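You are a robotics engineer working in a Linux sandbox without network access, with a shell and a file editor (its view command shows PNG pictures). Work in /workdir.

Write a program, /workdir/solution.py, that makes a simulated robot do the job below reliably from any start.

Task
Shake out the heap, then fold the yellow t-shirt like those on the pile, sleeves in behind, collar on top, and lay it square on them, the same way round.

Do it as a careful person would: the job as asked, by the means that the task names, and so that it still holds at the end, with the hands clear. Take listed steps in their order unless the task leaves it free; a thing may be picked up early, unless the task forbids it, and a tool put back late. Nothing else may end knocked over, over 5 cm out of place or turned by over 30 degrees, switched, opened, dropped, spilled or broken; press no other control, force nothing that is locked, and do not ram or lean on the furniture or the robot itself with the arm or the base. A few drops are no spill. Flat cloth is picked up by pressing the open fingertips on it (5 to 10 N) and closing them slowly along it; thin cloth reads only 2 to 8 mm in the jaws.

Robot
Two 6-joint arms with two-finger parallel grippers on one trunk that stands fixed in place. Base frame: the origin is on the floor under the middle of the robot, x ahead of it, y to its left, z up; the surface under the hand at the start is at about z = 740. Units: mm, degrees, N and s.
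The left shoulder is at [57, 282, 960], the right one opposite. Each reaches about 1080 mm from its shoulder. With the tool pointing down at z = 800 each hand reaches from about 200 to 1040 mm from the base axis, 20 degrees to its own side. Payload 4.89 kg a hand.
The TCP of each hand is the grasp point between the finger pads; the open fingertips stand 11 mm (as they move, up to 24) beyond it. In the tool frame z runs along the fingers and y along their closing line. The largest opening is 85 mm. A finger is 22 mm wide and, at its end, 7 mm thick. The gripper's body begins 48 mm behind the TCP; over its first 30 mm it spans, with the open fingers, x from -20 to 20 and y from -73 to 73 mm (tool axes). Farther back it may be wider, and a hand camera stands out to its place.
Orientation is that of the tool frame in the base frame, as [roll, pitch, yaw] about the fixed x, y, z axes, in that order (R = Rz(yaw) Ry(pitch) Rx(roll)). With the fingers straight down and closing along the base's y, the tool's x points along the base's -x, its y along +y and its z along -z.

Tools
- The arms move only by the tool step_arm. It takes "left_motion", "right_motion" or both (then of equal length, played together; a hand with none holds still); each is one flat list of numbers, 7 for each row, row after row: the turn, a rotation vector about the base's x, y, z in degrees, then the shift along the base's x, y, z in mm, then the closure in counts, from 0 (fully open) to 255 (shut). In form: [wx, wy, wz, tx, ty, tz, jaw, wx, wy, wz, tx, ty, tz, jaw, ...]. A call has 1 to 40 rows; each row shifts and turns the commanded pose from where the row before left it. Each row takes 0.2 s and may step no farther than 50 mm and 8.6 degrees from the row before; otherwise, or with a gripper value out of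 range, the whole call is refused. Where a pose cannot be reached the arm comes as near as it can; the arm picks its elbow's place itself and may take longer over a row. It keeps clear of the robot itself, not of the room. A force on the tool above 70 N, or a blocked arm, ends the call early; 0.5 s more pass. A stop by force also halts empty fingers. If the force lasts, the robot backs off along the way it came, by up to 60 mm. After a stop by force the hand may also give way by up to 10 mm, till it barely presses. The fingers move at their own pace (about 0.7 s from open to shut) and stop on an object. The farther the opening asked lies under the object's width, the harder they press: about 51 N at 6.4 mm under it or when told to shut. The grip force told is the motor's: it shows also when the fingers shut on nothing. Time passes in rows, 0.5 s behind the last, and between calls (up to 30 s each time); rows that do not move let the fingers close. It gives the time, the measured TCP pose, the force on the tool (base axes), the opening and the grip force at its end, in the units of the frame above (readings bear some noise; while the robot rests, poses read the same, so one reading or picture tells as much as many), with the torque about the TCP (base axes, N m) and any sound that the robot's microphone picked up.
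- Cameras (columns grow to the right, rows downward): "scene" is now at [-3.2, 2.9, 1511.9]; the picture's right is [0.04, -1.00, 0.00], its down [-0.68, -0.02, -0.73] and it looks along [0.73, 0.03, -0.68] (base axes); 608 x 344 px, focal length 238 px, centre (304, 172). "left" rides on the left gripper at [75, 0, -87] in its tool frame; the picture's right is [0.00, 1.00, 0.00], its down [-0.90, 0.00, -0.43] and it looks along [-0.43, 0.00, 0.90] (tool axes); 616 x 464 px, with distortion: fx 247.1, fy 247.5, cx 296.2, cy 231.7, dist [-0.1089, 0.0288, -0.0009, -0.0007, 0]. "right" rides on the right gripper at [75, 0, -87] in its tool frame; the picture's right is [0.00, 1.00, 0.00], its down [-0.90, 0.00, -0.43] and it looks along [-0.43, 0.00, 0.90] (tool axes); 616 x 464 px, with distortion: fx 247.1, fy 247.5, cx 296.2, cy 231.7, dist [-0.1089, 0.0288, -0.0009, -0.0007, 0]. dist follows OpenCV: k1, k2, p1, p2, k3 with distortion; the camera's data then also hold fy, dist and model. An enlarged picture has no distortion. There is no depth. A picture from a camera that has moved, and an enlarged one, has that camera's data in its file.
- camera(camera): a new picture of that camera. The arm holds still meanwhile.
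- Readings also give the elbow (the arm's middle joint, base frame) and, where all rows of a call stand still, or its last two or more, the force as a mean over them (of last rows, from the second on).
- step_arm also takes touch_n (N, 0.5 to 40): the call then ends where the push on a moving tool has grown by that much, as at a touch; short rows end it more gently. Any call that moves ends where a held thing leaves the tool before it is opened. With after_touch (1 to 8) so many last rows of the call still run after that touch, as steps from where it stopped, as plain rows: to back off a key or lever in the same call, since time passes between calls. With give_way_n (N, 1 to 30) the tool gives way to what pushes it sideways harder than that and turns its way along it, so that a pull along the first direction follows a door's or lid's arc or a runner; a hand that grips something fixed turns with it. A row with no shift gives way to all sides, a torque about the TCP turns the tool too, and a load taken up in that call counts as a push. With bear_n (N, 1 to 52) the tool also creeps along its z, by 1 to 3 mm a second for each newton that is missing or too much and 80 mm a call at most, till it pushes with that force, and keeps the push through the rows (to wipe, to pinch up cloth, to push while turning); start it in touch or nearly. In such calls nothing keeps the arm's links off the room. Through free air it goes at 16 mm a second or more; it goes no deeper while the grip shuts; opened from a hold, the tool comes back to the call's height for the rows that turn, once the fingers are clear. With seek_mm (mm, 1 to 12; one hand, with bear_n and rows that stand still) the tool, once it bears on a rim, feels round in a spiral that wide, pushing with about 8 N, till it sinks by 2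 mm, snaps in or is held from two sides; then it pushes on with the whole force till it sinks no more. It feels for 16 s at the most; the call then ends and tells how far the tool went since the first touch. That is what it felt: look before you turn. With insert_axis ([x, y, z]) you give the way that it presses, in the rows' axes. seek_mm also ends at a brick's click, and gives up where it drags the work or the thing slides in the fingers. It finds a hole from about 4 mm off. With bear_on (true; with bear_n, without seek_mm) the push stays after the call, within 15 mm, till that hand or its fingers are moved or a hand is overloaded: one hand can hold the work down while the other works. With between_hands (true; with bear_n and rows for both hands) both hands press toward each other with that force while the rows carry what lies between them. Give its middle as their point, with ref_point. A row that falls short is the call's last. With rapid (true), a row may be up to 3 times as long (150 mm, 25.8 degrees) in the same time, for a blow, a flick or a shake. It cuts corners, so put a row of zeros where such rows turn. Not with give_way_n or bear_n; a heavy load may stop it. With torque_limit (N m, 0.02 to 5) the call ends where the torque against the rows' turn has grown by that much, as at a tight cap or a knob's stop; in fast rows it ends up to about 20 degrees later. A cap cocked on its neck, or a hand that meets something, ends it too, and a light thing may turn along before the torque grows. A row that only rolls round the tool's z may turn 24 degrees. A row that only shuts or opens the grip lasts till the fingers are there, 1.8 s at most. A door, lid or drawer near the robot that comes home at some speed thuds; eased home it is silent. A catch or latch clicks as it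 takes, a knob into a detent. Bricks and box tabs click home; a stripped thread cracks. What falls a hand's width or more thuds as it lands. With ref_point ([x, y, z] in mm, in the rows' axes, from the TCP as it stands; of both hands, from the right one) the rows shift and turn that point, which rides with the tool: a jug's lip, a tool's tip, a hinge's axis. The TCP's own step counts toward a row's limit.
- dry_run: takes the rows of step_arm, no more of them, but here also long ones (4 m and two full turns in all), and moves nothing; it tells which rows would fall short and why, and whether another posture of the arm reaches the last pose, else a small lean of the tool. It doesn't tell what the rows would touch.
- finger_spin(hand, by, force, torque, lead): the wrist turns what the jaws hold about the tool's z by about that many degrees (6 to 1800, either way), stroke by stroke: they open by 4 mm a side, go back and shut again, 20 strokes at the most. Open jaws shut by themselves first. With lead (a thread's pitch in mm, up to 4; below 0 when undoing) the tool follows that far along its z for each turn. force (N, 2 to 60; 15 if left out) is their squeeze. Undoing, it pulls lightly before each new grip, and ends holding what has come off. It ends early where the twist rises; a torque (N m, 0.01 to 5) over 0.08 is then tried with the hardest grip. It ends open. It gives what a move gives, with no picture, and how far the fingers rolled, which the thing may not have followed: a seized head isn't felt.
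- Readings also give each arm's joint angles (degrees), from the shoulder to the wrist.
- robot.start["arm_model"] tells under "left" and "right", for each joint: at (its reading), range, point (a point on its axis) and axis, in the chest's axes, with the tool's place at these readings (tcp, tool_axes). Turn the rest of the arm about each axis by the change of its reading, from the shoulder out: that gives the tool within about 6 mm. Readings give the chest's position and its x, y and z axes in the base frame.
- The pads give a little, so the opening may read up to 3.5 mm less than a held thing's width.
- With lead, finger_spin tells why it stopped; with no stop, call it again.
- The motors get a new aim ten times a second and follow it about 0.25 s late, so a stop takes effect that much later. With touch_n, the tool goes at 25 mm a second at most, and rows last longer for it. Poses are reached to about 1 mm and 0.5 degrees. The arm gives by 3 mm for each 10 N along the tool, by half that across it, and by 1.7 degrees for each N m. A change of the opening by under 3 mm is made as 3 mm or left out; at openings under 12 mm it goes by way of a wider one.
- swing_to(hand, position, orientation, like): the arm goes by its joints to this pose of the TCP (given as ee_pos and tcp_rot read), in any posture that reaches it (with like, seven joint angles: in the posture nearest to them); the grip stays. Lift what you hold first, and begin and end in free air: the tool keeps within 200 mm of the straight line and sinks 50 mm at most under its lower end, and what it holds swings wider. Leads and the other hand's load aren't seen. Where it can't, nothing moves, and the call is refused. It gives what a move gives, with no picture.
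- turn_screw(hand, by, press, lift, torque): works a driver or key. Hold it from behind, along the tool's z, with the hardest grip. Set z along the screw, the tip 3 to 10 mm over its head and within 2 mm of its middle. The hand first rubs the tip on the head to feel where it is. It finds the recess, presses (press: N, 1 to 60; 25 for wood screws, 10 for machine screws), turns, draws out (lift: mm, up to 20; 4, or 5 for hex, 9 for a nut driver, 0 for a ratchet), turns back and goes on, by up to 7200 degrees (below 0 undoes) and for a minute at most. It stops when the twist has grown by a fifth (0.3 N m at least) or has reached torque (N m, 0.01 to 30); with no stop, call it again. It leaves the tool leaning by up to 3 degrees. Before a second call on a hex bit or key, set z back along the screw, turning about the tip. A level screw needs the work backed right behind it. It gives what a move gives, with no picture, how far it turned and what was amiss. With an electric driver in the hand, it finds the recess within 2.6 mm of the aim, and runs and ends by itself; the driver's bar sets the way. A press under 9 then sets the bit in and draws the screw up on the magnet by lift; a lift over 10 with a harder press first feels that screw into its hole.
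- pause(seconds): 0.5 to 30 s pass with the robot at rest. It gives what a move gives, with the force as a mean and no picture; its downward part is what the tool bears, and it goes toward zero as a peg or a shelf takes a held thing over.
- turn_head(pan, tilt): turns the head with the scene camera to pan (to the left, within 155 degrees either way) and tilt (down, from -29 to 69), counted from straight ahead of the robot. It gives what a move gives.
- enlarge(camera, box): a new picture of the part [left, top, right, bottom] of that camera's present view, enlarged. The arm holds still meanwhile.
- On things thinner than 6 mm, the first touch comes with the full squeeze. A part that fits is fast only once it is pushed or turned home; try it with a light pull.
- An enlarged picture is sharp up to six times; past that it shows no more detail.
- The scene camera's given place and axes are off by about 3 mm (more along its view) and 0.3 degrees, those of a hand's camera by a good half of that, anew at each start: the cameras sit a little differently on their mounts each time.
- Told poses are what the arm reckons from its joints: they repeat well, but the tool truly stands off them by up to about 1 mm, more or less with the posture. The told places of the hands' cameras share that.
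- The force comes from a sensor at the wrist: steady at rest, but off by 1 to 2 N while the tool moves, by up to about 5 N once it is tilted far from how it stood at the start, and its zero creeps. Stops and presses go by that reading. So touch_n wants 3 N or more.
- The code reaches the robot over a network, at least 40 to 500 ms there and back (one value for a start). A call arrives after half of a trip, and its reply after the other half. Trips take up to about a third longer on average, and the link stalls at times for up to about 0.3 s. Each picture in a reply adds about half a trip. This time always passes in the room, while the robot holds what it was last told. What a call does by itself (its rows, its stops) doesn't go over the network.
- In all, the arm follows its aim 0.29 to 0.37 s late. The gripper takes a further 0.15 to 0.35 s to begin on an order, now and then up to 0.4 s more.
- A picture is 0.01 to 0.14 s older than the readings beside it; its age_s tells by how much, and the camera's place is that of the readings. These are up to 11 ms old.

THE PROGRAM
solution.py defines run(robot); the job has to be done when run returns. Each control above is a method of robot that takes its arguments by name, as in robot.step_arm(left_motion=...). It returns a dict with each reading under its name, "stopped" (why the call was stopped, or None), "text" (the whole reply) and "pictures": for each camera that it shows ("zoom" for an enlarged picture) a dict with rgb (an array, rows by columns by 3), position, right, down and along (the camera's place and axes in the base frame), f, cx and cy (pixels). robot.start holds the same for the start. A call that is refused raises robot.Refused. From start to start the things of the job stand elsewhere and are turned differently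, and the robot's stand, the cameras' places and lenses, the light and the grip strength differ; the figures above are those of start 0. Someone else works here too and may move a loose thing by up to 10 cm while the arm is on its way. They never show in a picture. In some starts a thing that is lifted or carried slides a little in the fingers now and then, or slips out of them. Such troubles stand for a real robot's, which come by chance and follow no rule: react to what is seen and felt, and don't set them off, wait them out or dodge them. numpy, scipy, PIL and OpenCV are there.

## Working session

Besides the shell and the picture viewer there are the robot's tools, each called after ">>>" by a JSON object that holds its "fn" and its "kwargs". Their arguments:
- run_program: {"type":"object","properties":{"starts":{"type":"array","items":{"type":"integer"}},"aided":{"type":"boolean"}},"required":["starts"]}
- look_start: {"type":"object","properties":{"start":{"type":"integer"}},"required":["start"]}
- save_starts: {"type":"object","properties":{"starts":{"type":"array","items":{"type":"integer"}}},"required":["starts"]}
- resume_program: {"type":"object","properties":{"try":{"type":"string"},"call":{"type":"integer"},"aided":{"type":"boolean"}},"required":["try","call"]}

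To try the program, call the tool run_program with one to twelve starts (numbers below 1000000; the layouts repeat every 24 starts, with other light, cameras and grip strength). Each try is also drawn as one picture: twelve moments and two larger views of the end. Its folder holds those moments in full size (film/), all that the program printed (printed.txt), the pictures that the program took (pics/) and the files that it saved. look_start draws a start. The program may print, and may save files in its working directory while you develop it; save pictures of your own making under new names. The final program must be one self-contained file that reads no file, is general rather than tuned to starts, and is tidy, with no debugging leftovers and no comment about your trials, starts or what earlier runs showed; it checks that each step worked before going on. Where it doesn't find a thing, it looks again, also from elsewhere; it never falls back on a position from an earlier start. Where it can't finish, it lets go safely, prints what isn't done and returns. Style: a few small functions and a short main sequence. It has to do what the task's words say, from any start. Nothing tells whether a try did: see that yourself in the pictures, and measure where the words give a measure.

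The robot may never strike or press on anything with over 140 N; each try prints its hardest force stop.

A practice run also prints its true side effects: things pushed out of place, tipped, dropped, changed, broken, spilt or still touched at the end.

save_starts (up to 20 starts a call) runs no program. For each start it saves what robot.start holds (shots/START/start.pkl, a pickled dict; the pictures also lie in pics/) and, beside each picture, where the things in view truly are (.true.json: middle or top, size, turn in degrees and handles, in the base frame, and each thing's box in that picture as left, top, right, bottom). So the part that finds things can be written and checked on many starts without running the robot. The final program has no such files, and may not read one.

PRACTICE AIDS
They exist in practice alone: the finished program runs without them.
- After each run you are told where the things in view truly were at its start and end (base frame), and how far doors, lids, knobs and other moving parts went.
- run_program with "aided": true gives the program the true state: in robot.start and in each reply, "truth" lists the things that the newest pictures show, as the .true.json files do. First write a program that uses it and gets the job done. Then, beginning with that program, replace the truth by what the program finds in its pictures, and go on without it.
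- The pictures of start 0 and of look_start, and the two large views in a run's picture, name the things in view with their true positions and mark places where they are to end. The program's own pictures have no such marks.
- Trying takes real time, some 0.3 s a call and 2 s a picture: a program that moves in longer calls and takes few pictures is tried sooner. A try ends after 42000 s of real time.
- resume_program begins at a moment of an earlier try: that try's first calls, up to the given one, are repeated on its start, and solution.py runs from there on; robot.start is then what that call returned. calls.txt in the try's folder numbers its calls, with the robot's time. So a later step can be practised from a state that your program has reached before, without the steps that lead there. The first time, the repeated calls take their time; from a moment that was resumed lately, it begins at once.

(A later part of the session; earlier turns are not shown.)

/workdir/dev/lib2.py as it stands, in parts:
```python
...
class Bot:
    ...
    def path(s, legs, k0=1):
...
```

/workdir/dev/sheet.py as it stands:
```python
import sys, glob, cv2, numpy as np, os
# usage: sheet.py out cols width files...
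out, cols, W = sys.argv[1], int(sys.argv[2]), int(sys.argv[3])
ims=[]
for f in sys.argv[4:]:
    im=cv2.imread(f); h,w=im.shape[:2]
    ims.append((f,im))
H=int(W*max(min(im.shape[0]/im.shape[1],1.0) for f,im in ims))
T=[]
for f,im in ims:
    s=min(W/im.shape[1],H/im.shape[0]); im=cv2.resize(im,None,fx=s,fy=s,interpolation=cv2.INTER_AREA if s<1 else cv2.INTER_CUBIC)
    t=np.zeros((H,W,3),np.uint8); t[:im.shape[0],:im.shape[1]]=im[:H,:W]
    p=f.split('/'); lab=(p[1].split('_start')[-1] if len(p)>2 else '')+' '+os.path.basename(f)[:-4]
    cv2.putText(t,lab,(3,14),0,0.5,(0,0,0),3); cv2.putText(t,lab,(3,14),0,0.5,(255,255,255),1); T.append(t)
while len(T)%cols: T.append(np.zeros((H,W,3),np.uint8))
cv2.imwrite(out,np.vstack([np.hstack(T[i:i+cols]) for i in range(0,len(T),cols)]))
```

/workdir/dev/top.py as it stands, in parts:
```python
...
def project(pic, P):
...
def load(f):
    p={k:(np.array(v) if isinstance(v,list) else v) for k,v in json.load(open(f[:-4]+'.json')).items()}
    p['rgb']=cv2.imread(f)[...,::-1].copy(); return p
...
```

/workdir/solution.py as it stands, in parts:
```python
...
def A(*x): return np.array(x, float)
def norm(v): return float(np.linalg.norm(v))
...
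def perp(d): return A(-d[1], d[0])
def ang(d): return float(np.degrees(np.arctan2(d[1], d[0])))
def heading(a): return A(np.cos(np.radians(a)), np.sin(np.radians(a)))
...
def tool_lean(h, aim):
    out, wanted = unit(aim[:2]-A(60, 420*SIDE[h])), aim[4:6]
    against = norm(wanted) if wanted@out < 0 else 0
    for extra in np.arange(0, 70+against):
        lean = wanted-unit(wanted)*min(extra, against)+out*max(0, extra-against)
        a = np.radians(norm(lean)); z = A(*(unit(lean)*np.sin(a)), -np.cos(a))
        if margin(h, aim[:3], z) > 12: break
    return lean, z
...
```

```bash
cd /workdir; P=runs/010_start; python dev/sheet.py dev/s.png 5 400 ${P}12/pics/{025,034,039,050,061}_zoom.png ${P}14/pics/{026,035,041,053,064}_zoom.png ${P}10/pics/{026,035,040,053,076}_zoom.png ${P}17/pics/{025,034,039,050,061}_zoom.png ${P}20/pics/{026,035,040,052,064}_zoom.png; grep -A3 "^fold" runs/010_start12/log.txt | sed -n 1,12p | cut -c1-900
```

```text
fold[10] t=58.7 w=1036 | l [777, 142, 752, -1, 1, 50, 0] d[-1.5, -0.9, -2.5] F[1.5, -0.4, -0.7] gap 2.0 gf 58.7 | r [469, 55, 752, -1, 1, 50, 0] d[0.4, -0.8, -2.9] F[-0.8, 0.5, 0.5] gap 2.0 gf 58.8
open[1] t=60.4 w=1077 | l [775, 142, 756, -1, 1, 50, 24] d[0.4, 0.2, -0.1] F[1.6, -0.3, -0.8] gap 24.0 gf 0.1 | r [470, 54, 756, -1, 1, 50, 24] d[-0.0, 0.2, -0.3] F[-0.2, 1.0, 2.6] gap 24.0 gf 0.0
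away[7] t=62.8 w=1104 | l [430, 470, 1000, 0, 0, 0, 24] d[0.3, -0.5, 0.3] F[0.6, -0.1, 0.4] gap 24.0 gf 0.2 | r [430, -470, 1000, 0, 0, 0, 24] d[-0.9, 1.5, -0.7] F[1.6, -0.7, 0.0] gap 24.0 gf 0.0
  TRUTH side ABCD [[793, 139, 750], [784, -55, 747], [455, -142, 749], [463, 45, 753]] N [370, 97, 742] c [569, 69, 744] open 0.76 top 761.0 corners [[382, 185, 743], [455, -142, 749], [792, -55, 742], [801, 182, 755]] 
--
fold[10] t=72.5 w=1237 | l [779, 65, 756, 0, 0, -50, 0] d[-0.1, -19.3, 26.5] F[-1.0, -1.6, 2.3] gap 2.4 gf 58.4 | r [470, 155, 756, 0, 0, -50, 0] d[-0.6, -61.7, 77.5] F[0.2, 0.8, -0.2] gap 2.0 gf 58.6
open[1] t=75.0 w=1272 | l [778, 46, 788, -1, 0, -37, 24] d[0.1, 0.2, -1.0] F[-1.2, -1.2, 1.9] gap 24.5 gf 0.1 | r [469, 94, 838, -1, -1, -37, 24] d[-0.4, 1.4, -1.5] F[0.7, 0.9, 0.2] gap 24.0 gf 0.1
away[8] t=76.1 w=1276 | l [430, 470, 1000, 0, 0, 0, 24] d[348.2, -403.2, -184.8] F[-1.0, -1.5, 2.2] gap 24.5 gf 0.1 | r [430, -470, 1000, 0, 0, 0, 24] d[38.3, 568.0, -158.1] F[0.9, 1.3, -0.6] gap 24.0 gf 0.1
  TRUTH side ABCD [[795, 138, 750], [792, 54, 750], [448, 93, 771], [464, 50, 753]] N [371, 96, 742] c [570, 96, 747] open 0.55 top 776.0 corners [[382, 185, 743], [380, 12, 751], [797, 2, 743], [802, 181, 755]] 
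--
fold[18] t=83.9 w=1306 | l [394, 100, 760, -32, 50, 1, 0] d[71.4, 1.0, 89.9] F[1.6, -0.6, 0.4] gap 0.0 gf 41.8 | r [222, 69, 760, 35, 50, 1, 0] d[53.5, 1.2, 76.9] F[-0.9, 1.5, 0.2] gap 0.0 gf 46.9
    None ['stops so far: 2']
```

View /workdir/dev/s.png

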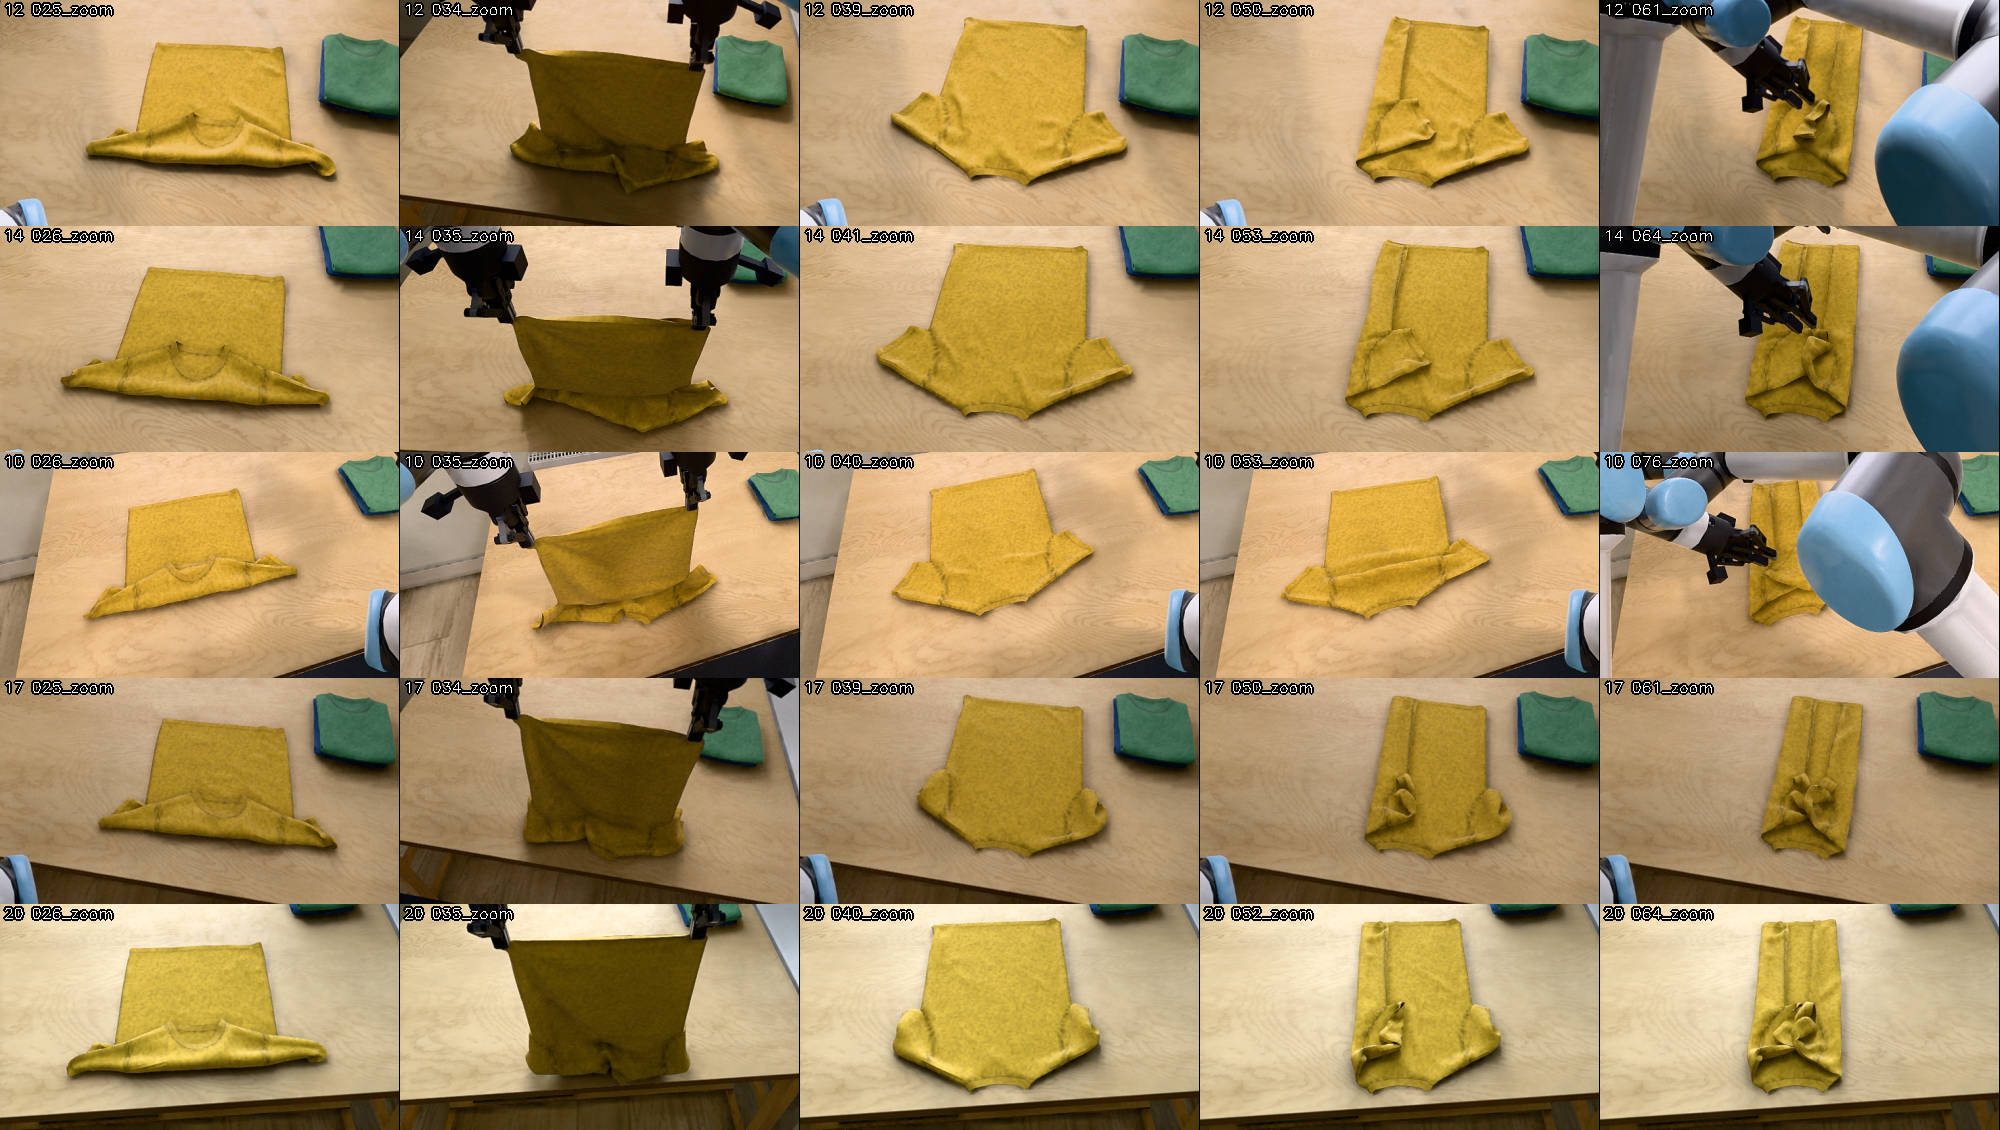

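```bash
cd /workdir; sed -n 40,75p runs/010_start12/log.txt | cut -c1-700; echo; sed -n 55,72p runs/010_start12/calls.txt | cut -c1-400
```

```text
  match left [0. 0.] 0.008
  match right [ 4. -2.] 0.009
down[3] t=53.7 w=906 | l [778, 253, 741, -1, 0, 0, 32] d[0.5, 0.4, 0.2] F[0.0, -0.6, 1.3] gap 31.6 gf 0.1 | r [473, 344, 741, -1, 0, 0, 32] d[0.8, 0.3, 1.1] F[1.4, 0.1, 3.6] gap 31.6 gf 0.0
close[3] t=55.8 w=958 | l [777, 237, 741, -1, 0, 0, 0] d[0.7, 0.4, 0.1] F[0.4, 1.3, 5.1] gap 2.0 gf 58.9 | r [473, 328, 742, -1, 0, 0, 0] d[-0.4, 0.5, 0.4] F[1.5, 0.7, 6.3] gap 2.0 gf 58.7
fold[10] t=58.7 w=1036 | l [777, 142, 752, -1, 1, 50, 0] d[-1.5, -0.9, -2.5] F[1.5, -0.4, -0.7] gap 2.0 gf 58.7 | r [469, 55, 752, -1, 1, 50, 0] d[0.4, -0.8, -2.9] F[-0.8, 0.5, 0.5] gap 2.0 gf 58.8
open[1] t=60.4 w=1077 | l [775, 142, 756, -1, 1, 50, 24] d[0.4, 0.2, -0.1] F[1.6, -0.3, -0.8] gap 24.0 gf 0.1 | r [470, 54, 756, -1, 1, 50, 24] d[-0.0, 0.2, -0.3] F[-0.2, 1.0, 2.6] gap 24.0 gf 0.0
away[7] t=62.8 w=1104 | l [430, 470, 1000, 0, 0, 0, 24] d[0.3, -0.5, 0.3] F[0.6, -0.1, 0.4] gap 24.0 gf 0.2 | r [430, -470, 1000, 0, 0, 0, 24] d[-0.9, 1.5, -0.7] F[1.6, -0.7, 0.0] gap 24.0 gf 0.0
  TRUTH side ABCD [[793, 139, 750], [784, -55, 747], [455, -142, 749], [463, 45, 753]] N [370, 97, 742] c [569, 69, 744] open 0.76 top 761.0 corners [[382, 185, 743], [455, -142, 749], [792, -55, 742], [801, 182, 755]] 
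{'a': array([ 0.99996235, -0.0086776 ]), 'l': array([0.0086776 , 0.99996235]), 'mid': np.float64(73.0717953185437), 'width': np.float64(259.33967474401794), 'end': np.float64(799.8231232318858), 'length': np.float64(445.12081137143923), 'fill': np.float64(0.9446327478672393)}
over[6] t=66.0 w=1114 | l [779, -56, 840, 0, 0, 0, 32] d[-0.4, 0.8, 0.5] F[-0.3, -0.1, 0.8] gap 32.0 gf 0.0 | r [467, -142, 840, 0, 0, 0, 32] d[1.4, -1.9, 1.4] F[0.3, -1.3, -0.9] gap 32.0 gf 0.0
  match right [0. 0.] 0.006
  match left [-2.  2.] 0.011
down[3] t=68.0 w=1130 | l [777, -54, 741, 0, 0, 0, 32] d[0.4, 0.2, 0.1] F[0.7, -0.3, 1.0] gap 32.0 gf 0.4 | r [467, -142, 741, 0, 0, 0, 32] d[-0.1, 0.2, 0.6] F[-0.1, -1.1, 3.5] gap 32.0 gf 0.1
close[3] t=69.4 w=1163 | l [778, -38, 741, 0, 0, 0, 0] d[0.2, -1.1, 0.3] F[-0.2, -2.3, 5.8] gap 2.4 gf 59.0 | r [467, -126, 742, 0, 0, 0, 0] d[0.3, -0.2, 0.9] F[0.9, -2.2, 6.9] gap 2.0 gf 58.9
fold[10] t=72.5 w=1237 | l [779, 65, 756, 0, 0, -50, 0] d[-0.1, -19.3, 26.5] F[-1.0, -1.6, 2.3] gap 2.4 gf 58.4 | r [470, 155, 756, 0, 0, -50, 0] d[-0.6, -61.7, 77.5] F[0.2, 0.8, -0.2] gap 2.0 gf 58.6
open[1] t=75.0 w=1272 | l [778, 46, 788, -1, 0, -37, 24] d[0.1, 0.2, -1.0] F[-1.2, -1.2, 1.9] gap 24.5 gf 0.1 | r [469, 94, 838, -1, -1, -37, 24] d[-0.4, 1.4, -1.5] F[0.7, 0.9, 0.2] gap 24.0 gf 0.1
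away[8] t=76.1 w=1276 | l [430, 470, 1000, 0, 0, 0, 24] d[348.2, -403.2, -184.8] F[-1.0, -1.5, 2.2] gap 24.5 gf 0.1 | r [430, -470, 1000, 0, 0, 0, 24] d[38.3, 568.0, -158.1] F[0.9, 1.3, -0.6] gap 24.0 gf 0.1
  TRUTH side ABCD [[795, 138, 750], [792, 54, 750], [448, 93, 771], [464, 50, 753]] N [371, 96, 742] c [570, 96, 747] open 0.55 top 776.0 corners [[382, 185, 743], [380, 12, 751], [797, 2, 743], [802, 181, 755]] 
{'a': array([0.99994272, 0.01070343]), 'l': array([-0.01070343,  0.99994272]), 'mid': np.float64(92.02021966356618), 'width': np.float64(192.52518174436685), 'end': np.float64(804.1332627147806), 'length': np.float64(449.70399713130945), 'fill': np.float64(0.9359066004893019)}
over[5] t=77.5 w=1280 | l [798, 165, 840, -89, 0, 0, 36] d[-14.6, -74.8, -17.9] F[-0.4, -1.7, 1.5] gap 36.4 gf 0.1 | r [790, 36, 840, 91, 0, 0, 36] d[-238.2, 45.0, 0.6] F[1.2, -1.5, -0.1] gap 36.0 gf 0.1
    stopped in row 4 (left hand): the arm was blocked (arm near the other arm); the commanded pose is now the measured one ['stops so far: 1', 'stopped in row 4 (left hand): the arm was blocked (arm near the other arm); the commanded pose is now the measured one']
  match left [-2. -2.] 0.013
  match right [0. 0.] 1
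down[11] t=79.2 w=1288 | l [796, 163, 743, -89, 0, 0, 36] d[-11.0, -60.8, 71.9] F[-0.5, -0.8, 1.4] gap 36.4 gf 0.1 | r [790, 36, 743, 91, 0, 0, 36] d[-194.3, 38.1, 84.1] F[0.9, 0.4, 0.4] gap 36.0 gf 0.1
    None ['stops so far: 1']
close[7] t=80.2 w=1291 | l [778, 162, 815, -32, -1, -24, 0] d[7.7, -57.7, -0.7] F[-0.7, -0.8, 1.1] gap 36.4 gf 0.0 | r [772, 36, 827, 36, -1, -22, 0] d[-167.7, 36.7, 0.0] F[0.4, 0.8, 0.7] gap 36.0 gf 0.1
    stopped in row 2 (right hand): the arm was blocked; the commanded pose is now the measured one ['stops so far: 2', 'stopped in row 2 (right hand): the arm was blocked; the commanded pose is now the measured one']
fold[18] t=83.9 w=1306 | l [394, 100, 760, -32, 50, 1, 0] d[71.4, 1.0, 89.9] F[1.6, -0.6, 0.4] gap 0.0 gf 41.8 | r [222, 69, 760, 35, 50, 1, 0] d[53.5, 1.2, 76.9] F[-0.9, 1.5, 0.2] gap 0.0 gf 46.9
    None ['stops so far: 2']
open[1] t=85.6 w=1311 | l [466, 101, 856, -33, 38, 0, 28] d[0.2, -0.1, 0.4] F[1.0, -0.2, -0.3] gap 28.1 gf 0.0 | r [276, 70, 843, 36, 41, 0, 28] d[-0.1, 0.0, 0.4] F[0.0, 0.7, -0.9] gap 28.1 gf 0.1
    None ['stops so far: 2']
away[7] t=87.9 w=1317 | l [430, 470, 1000, 0, 0, 0, 28] d[0.2, -0.9, -0.3] F[-0.1, -0.6, -0.2] gap 28.1 gf 0.0 | r [430, -470, 1000, 0, 0, 0, 28] d[-0.1, 0.3, -0.6] F[1.1, -0.1, -0.3] gap 28.1 gf 0.0
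    None ['stops so far: 2']
above[4] t=89.5 w=1322 | r [639, -200, 1040, 90, 0, 0, 0] d[-0.5, 0.0, 0.0] F[0.6, 0.1, 0.1] gap 0.0 gf 46.8
    None ['stops so far: 2']
feel[3] t=91.0 w=1328 | r [589, -228, 802, 90, 0, 0, 0] d[0.4, -0.4, 0.8] F[1.1, -0.2, 0.4] gap 0.0 gf 47.5

55 83.9 s step_arm
56 85.6 s step_arm
57 87.9 s step_arm
58 89.5 s step_arm
59 89.6 s camera
60 91.0 s step_arm
61 93.0 s step_arm
62 94.8 s step_arm
63 95.0 s enlarge
64 96.9 s step_arm
65 97.0 s camera
66 97.3 s camera
67 98.8 s step_arm
68 100.9 s step_arm
```

```bash
cd /workdir; P=runs/010_start; python dev/sheet.py dev/s.png 5 400 ${P}17/pics/{078,088,090,094}_zoom.png ${P}17/pics/081_left.png ${P}14/pics/{082,092,094,098,103}_zoom.png ${P}23/pics/{090,100,102,106,111}_zoom.png ${P}10/pics/{093,102,104,108,112}_zoom.png ${P}20/pics/{083,091,094,097,102}_zoom.png
```

```text
(no output)
```

View /workdir/dev/s.png

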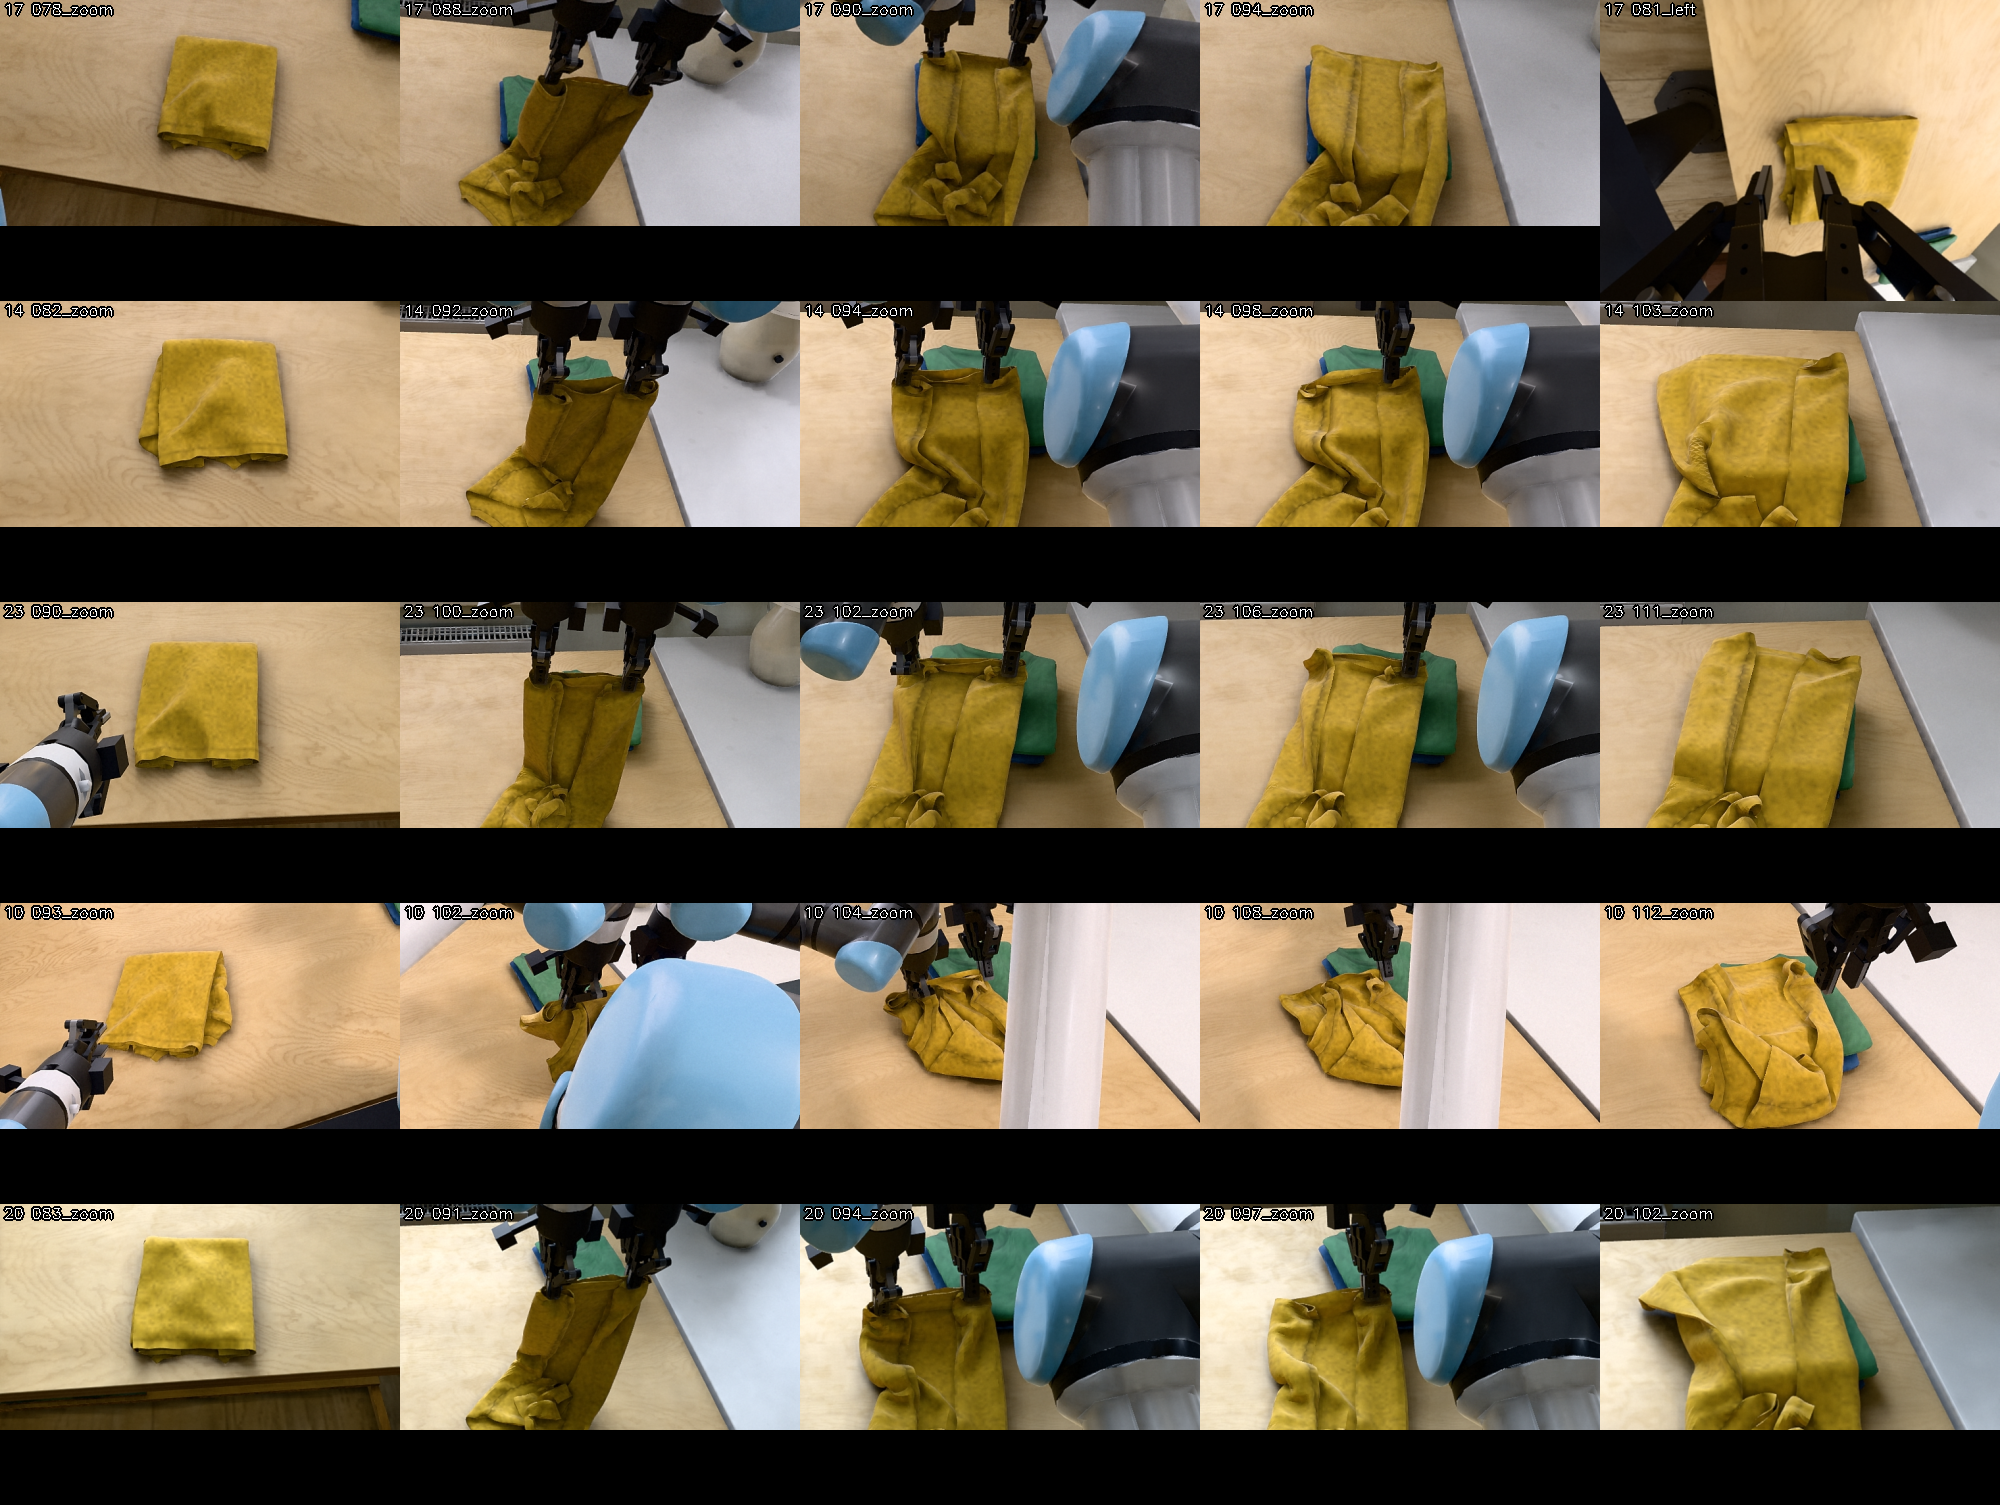

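```bash
cd /workdir; cat dev/kin.py; cat > /tmp/reach.py <<'E'
import sys,os,json; sys.path[:0]=['/workdir']; os.chdir('/tmp')
from solution import *
print('st centre yaw | dist | delta along -a for lean 0 20 35 50 65 | table')
for st in range(24):
    T=json.load(open(f'/workdir/shots/{st}/pics/000_scene.true.json'))['things']
    g=[t for t in T if 'green' in t['name']][0]; c=A(*g['centre'][:2]); a=heading(g['yaw']+90); l=perp(a)
    p=c+a*80+l*60; out=[]
    for lm in (0,20,35,50,65):
        for d in range(0,400,5):
            if norm(tool_lean('left',A(*(p-a*d),800,0,0,0,0))[0])<=lm: break
        out.append(d)
    print(st,c,round(ang(a)),'|',round(norm(p-A(60,420))),round(ang(p-A(60,420))),'|',out, 'right lean',round(norm(tool_lean('right',A(*(c+a*100),800,0,0,0,0))[0])))
E
python /tmp/reach.py
```

```text
import numpy as np
from scipy.spatial.transform import Rotation as Rot
def ik(hand, p, R):
    """returns reach margin (mm, >0 ok), joints (approx), key points"""
    s = 1 if hand=='left' else -1
    M = R.as_matrix(); z = M[:,2]
    base = np.array([60, 420*s, 960.])
    W = np.asarray(p,float) - 242*z
    d = W[:2]-base[:2]; r = np.linalg.norm(d)
    if r < 140: return -999, None, None
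    ang = np.arctan2(d[1], d[0]) + s*np.arcsin(134/r)
    f = np.array([np.cos(ang), np.sin(ang), 0]); n = np.array([-f[1], f[0], 0])
    a5 = np.cross(z, n); k = np.linalg.norm(a5)
    a5 = a5/max(k,1e-6)
    W1 = W - 100*a5
    u, v = (W1-base)@f, W1[2]-960
    D = np.hypot(u, v)
    c = np.clip((D*D-425**2-392**2)/(2*425*392), -1, 1); el = np.arccos(c)
    sh = np.arctan2(v,u) + np.arctan2(392*np.sin(el), 425+392*np.cos(el))
    E = base + 425*(np.cos(sh)*f + np.sin(sh)*np.array([0,0,1.]))
    j5 = np.degrees(np.arccos(np.clip(-s*z@n,-1,1)))
    j6 = np.degrees(np.arctan2(M[:,1]@a5, -M[:,0]@a5))*-s
    return 816-D, dict(j1=-s*np.degrees(ang), sh=90-np.degrees(sh), el=np.degrees(el), j5=j5, j6=j6), dict(E=E, W1=W1, W=W, n=n*s, tcp=np.asarray(p,float), z=z, x=M[:,0], y=M[:,1])
if __name__=='__main__':
    D=Rot.from_euler('xyz',[180,0,180],degrees=True)
    for h,p in [('left',[615.3,271.9,1043.1]),('right',[529.8,-183,1099]),('left',[801,50,765.7]),('left',[707.3,51.6,1233.6])]:
        print(ik(h,p,D)[:2])
    print(ik('left',[753.2,63.8,983.6],Rot.from_euler('xyz',[-179.9,-23.9,179.8],degrees=True))[:2])
st centre yaw | dist | delta along -a for lean 0 20 35 50 65 | tableTraceback (most recent call last):
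  File "/tmp/reach.py", line 6, in <module>
    g=[t for t in T if 'green' in t['name']][0]; c=A(*g['centre'][:2]); a=heading(g['yaw']+90); l=perp(a)
      ~~~~~~~~~~~~~~~~~~~~~~~~~~~~~~~~~~~~~~^^^
IndexError: list index out of range
```

```bash
cd /workdir; sed -i "s/    g=\[t for t in T if 'green' in t\['name'\]\]\[0\];/    g=[t for t in T if 'green' in t['name']]\n    if not g: print(st,'not in view',[t['name'] for t in T]); continue\n    g=g[0];/" /tmp/reach.py; python /tmp/reach.py; python - <<'E'
import json
print(json.dumps(json.load(open('/workdir/shots/17/pics/000_scene.true.json')))[:3000])
E
```

```text
st centre yaw | dist | delta along -a for lean 0 20 35 50 65 | table
0 not in view ['yellow t-shirt']
1 [ 741. -353.] 0 | 1043 -43 | [205, 65, 0, 0, 0] right lean 0
2 [ 692. -318.] -2 | 987 -44 | [115, 0, 0, 0, 0] right lean 0
3 [ 712. -466.] 1 | 1102 -48 | [370, 180, 85, 35, 25] right lean 0
4 [ 748. -430.] 1 | 1100 -46 | [330, 165, 80, 30, 20] right lean 0
5 [ 859. -230.] 12 | 1038 -34 | [205, 70, 0, 0, 0] right lean 3
6 [ 751. -330.] 16 | 1007 -42 | [230, 20, 0, 0, 0] right lean 0
7 [ 682. -211.] -3 | 910 -39 | [5, 0, 0, 0, 0] right lean 0
8 [ 724. -216.] -11 | 959 -38 | [60, 0, 0, 0, 0] right lean 0
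9 [ 724. -229.] 16 | 921 -38 | [25, 0, 0, 0, 0] right lean 0
10 [ 598. -563.] -2 | 1114 -56 | [395, 240, 120, 65, 50] right lean 0
11 [ 736. -230.] -13 | 980 -38 | [85, 0, 0, 0, 0] right lean 0
12 [ 652. -235.] -6 | 908 -42 | [5, 0, 0, 0, 0] right lean 0
13 [ 655. -227.] -10 | 911 -41 | [10, 0, 0, 0, 0] right lean 0
14 [ 810. -240.] 3 | 1019 -36 | [155, 30, 0, 0, 0] right lean 0
15 [ 820. -242.] -10 | 1050 -36 | [165, 60, 5, 0, 0] right lean 0
16 [ 869. -237.] -1 | 1072 -34 | [210, 95, 30, 0, 0] right lean 5
17 [ 742. -287.] -2 | 1003 -40 | [130, 10, 0, 0, 0] right lean 0
18 [ 875. -228.] -5 | 1079 -33 | [205, 95, 40, 0, 0] right lean 6
19 [ 653. -347.] -5 | 985 -46 | [110, 0, 0, 0, 0] right lean 0
20 [ 913. -329.] 6 | 1150 -36 | [380, 225, 145, 100, 90] right lean 11
21 not in view ['yellow t-shirt']
22 [ 924. -242.] -10 | 1135 -33 | [255, 155, 95, 65, 55] right lean 15
23 [ 855. -270.] -13 | 1099 -36 | [215, 115, 55, 25, 15] right lean 0
{"time_s": 0.0, "things": [{"name": "yellow t-shirt", "centre": [757.0, 24.0, 762.0], "corners": [[645.0, 24.0, 755.0], [745.0, -71.0, 757.0], [867.0, 38.0, 750.0], [721.0, 147.0, 745.0]], "top_z": 805.0, "own_corners": [[704.0, 9.0, 743.0], [762.0, 29.0, 742.0], [780.0, -43.0, 741.0], [732.0, 144.0, 742.0]], "lies_open": 0.22, "neck": [808.0, 51.0, 742.0], "box": [302, 146, 349, 180]}, {"name": "folded green t-shirt", "centre": [742.0, -287.0, 771.0], "size": [189.0, 229.0, 21.0], "yaw": -92.0, "tilt": 0, "foot_top_z": [761.0, 782.0], "box": [377, 152, 421, 191]}, {"name": "folded blue t-shirt", "centre": [752.0, -286.0, 750.0], "size": [189.0, 229.0, 21.0], "yaw": -94.0, "tilt": 0, "foot_top_z": [738.0, 762.0], "box": [375, 155, 416, 193]}]}
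```

```bash
cd /workdir; cat dev/top.py; cat > dev/td.py <<'E'
import sys, os; sys.path[:0]=['/workdir','/workdir/dev']; cwd=os.getcwd(); os.chdir('/tmp')
from solution import *
from top import load
os.chdir(cwd)
def td(f, c, half=260, z=743, s=1.6):
    pic=load(f); n=int(2*half*s); u=(np.arange(n)-n/2)/s
    X,Y=np.meshgrid(c[0]-u,c[1]-u,indexing='ij')
    uv=project(pic,np.dstack([X,Y,np.full(X.shape,z)])).astype(np.float32)
    im=cv2.remap(pic['rgb'],uv[...,0],uv[...,1],cv2.INTER_CUBIC)[...,::-1].copy()
    for x in range(int(c[0]-half)//50*50,int(c[0]+half),50):
        r=int(n/2-(x-c[0])*s); cv2.line(im,(0,r),(12,r),(255,0,0),1); cv2.putText(im,str(x),(14,r+4),0,0.4,(255,0,0),1)
        for y in range(int(c[1]-half)//50*50,int(c[1]+half),50):
            q=int(n/2-(y-c[1])*s); cv2.drawMarker(im,(q,r),(255,0,0),cv2.MARKER_CROSS,5,1)
    for y in range(int(c[1]-half)//50*50,int(c[1]+half),50):
        q=int(n/2-(y-c[1])*s); cv2.putText(im,str(y),(q-12,n-5),0,0.4,(255,0,0),1)
    cv2.putText(im,'/'.join(f.split('/')[1::2]),(50,14),0,0.5,(0,0,0),1)
    return im
if __name__=='__main__':
    out,cols,half,s,z=sys.argv[1],int(sys.argv[2]),float(sys.argv[3]),float(sys.argv[4]),float(sys.argv[5]); T=[]
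    for a in sys.argv[6:]:
        f,x,y=a.split(','); T.append(td(f,(float(x),float(y)),half,z,s))
    while len(T)%cols: T.append(T[0]*0)
    cv2.imwrite(out,np.vstack([np.hstack(T[i:i+cols]) for i in range(0,len(T),cols)]))
E
P=runs/010_start; python dev/td.py dev/s.png 3 260 1.25 744 ${P}14/pics/041_zoom.png,580,100 ${P}14/pics/053_zoom.png,580,100 ${P}14/pics/064_zoom.png,580,100 ${P}12/pics/039_zoom.png,580,100 ${P}12/pics/061_zoom.png,580,100 ${P}17/pics/061_zoom.png,580,40
```

```text
import numpy as np, cv2, json, pickle
def project(pic, P):
    d = np.asarray(P, float) - pic['position']
    z = d @ pic['along']; x=(d @ pic['right'])/z; y=(d @ pic['down'])/z
    if 'dist' in pic:
        k1,k2,p1,p2,_=pic['dist']; r2=x*x+y*y; g=1+k1*r2+k2*r2*r2
        x,y=x*g+2*p1*x*y+p2*(r2+2*x*x), y*g+p1*(r2+2*y*y)+2*p2*x*y
    uv=np.stack([pic['cx'] + pic['f']*x, pic['cy'] + pic.get('fy', pic['f'])*y], -1)
    uv[z<=1]=-1e4
    return uv
def load(f):
    p={k:(np.array(v) if isinstance(v,list) else v) for k,v in json.load(open(f[:-4]+'.json')).items()}
    p['rgb']=cv2.imread(f)[...,::-1].copy(); return p
def topview(pic, x0,x1,y0,y1,mm=1,z=741):
    X,Y=np.meshgrid(np.arange(x1,x0,-mm),np.arange(y1,y0,-mm),indexing='ij')
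    uv=project(pic,np.dstack([X,Y,np.full_like(X,z)]).astype(float)).astype(np.float32)
    return cv2.remap(pic['rgb'],uv[...,0],uv[...,1],cv2.INTER_CUBIC)
```

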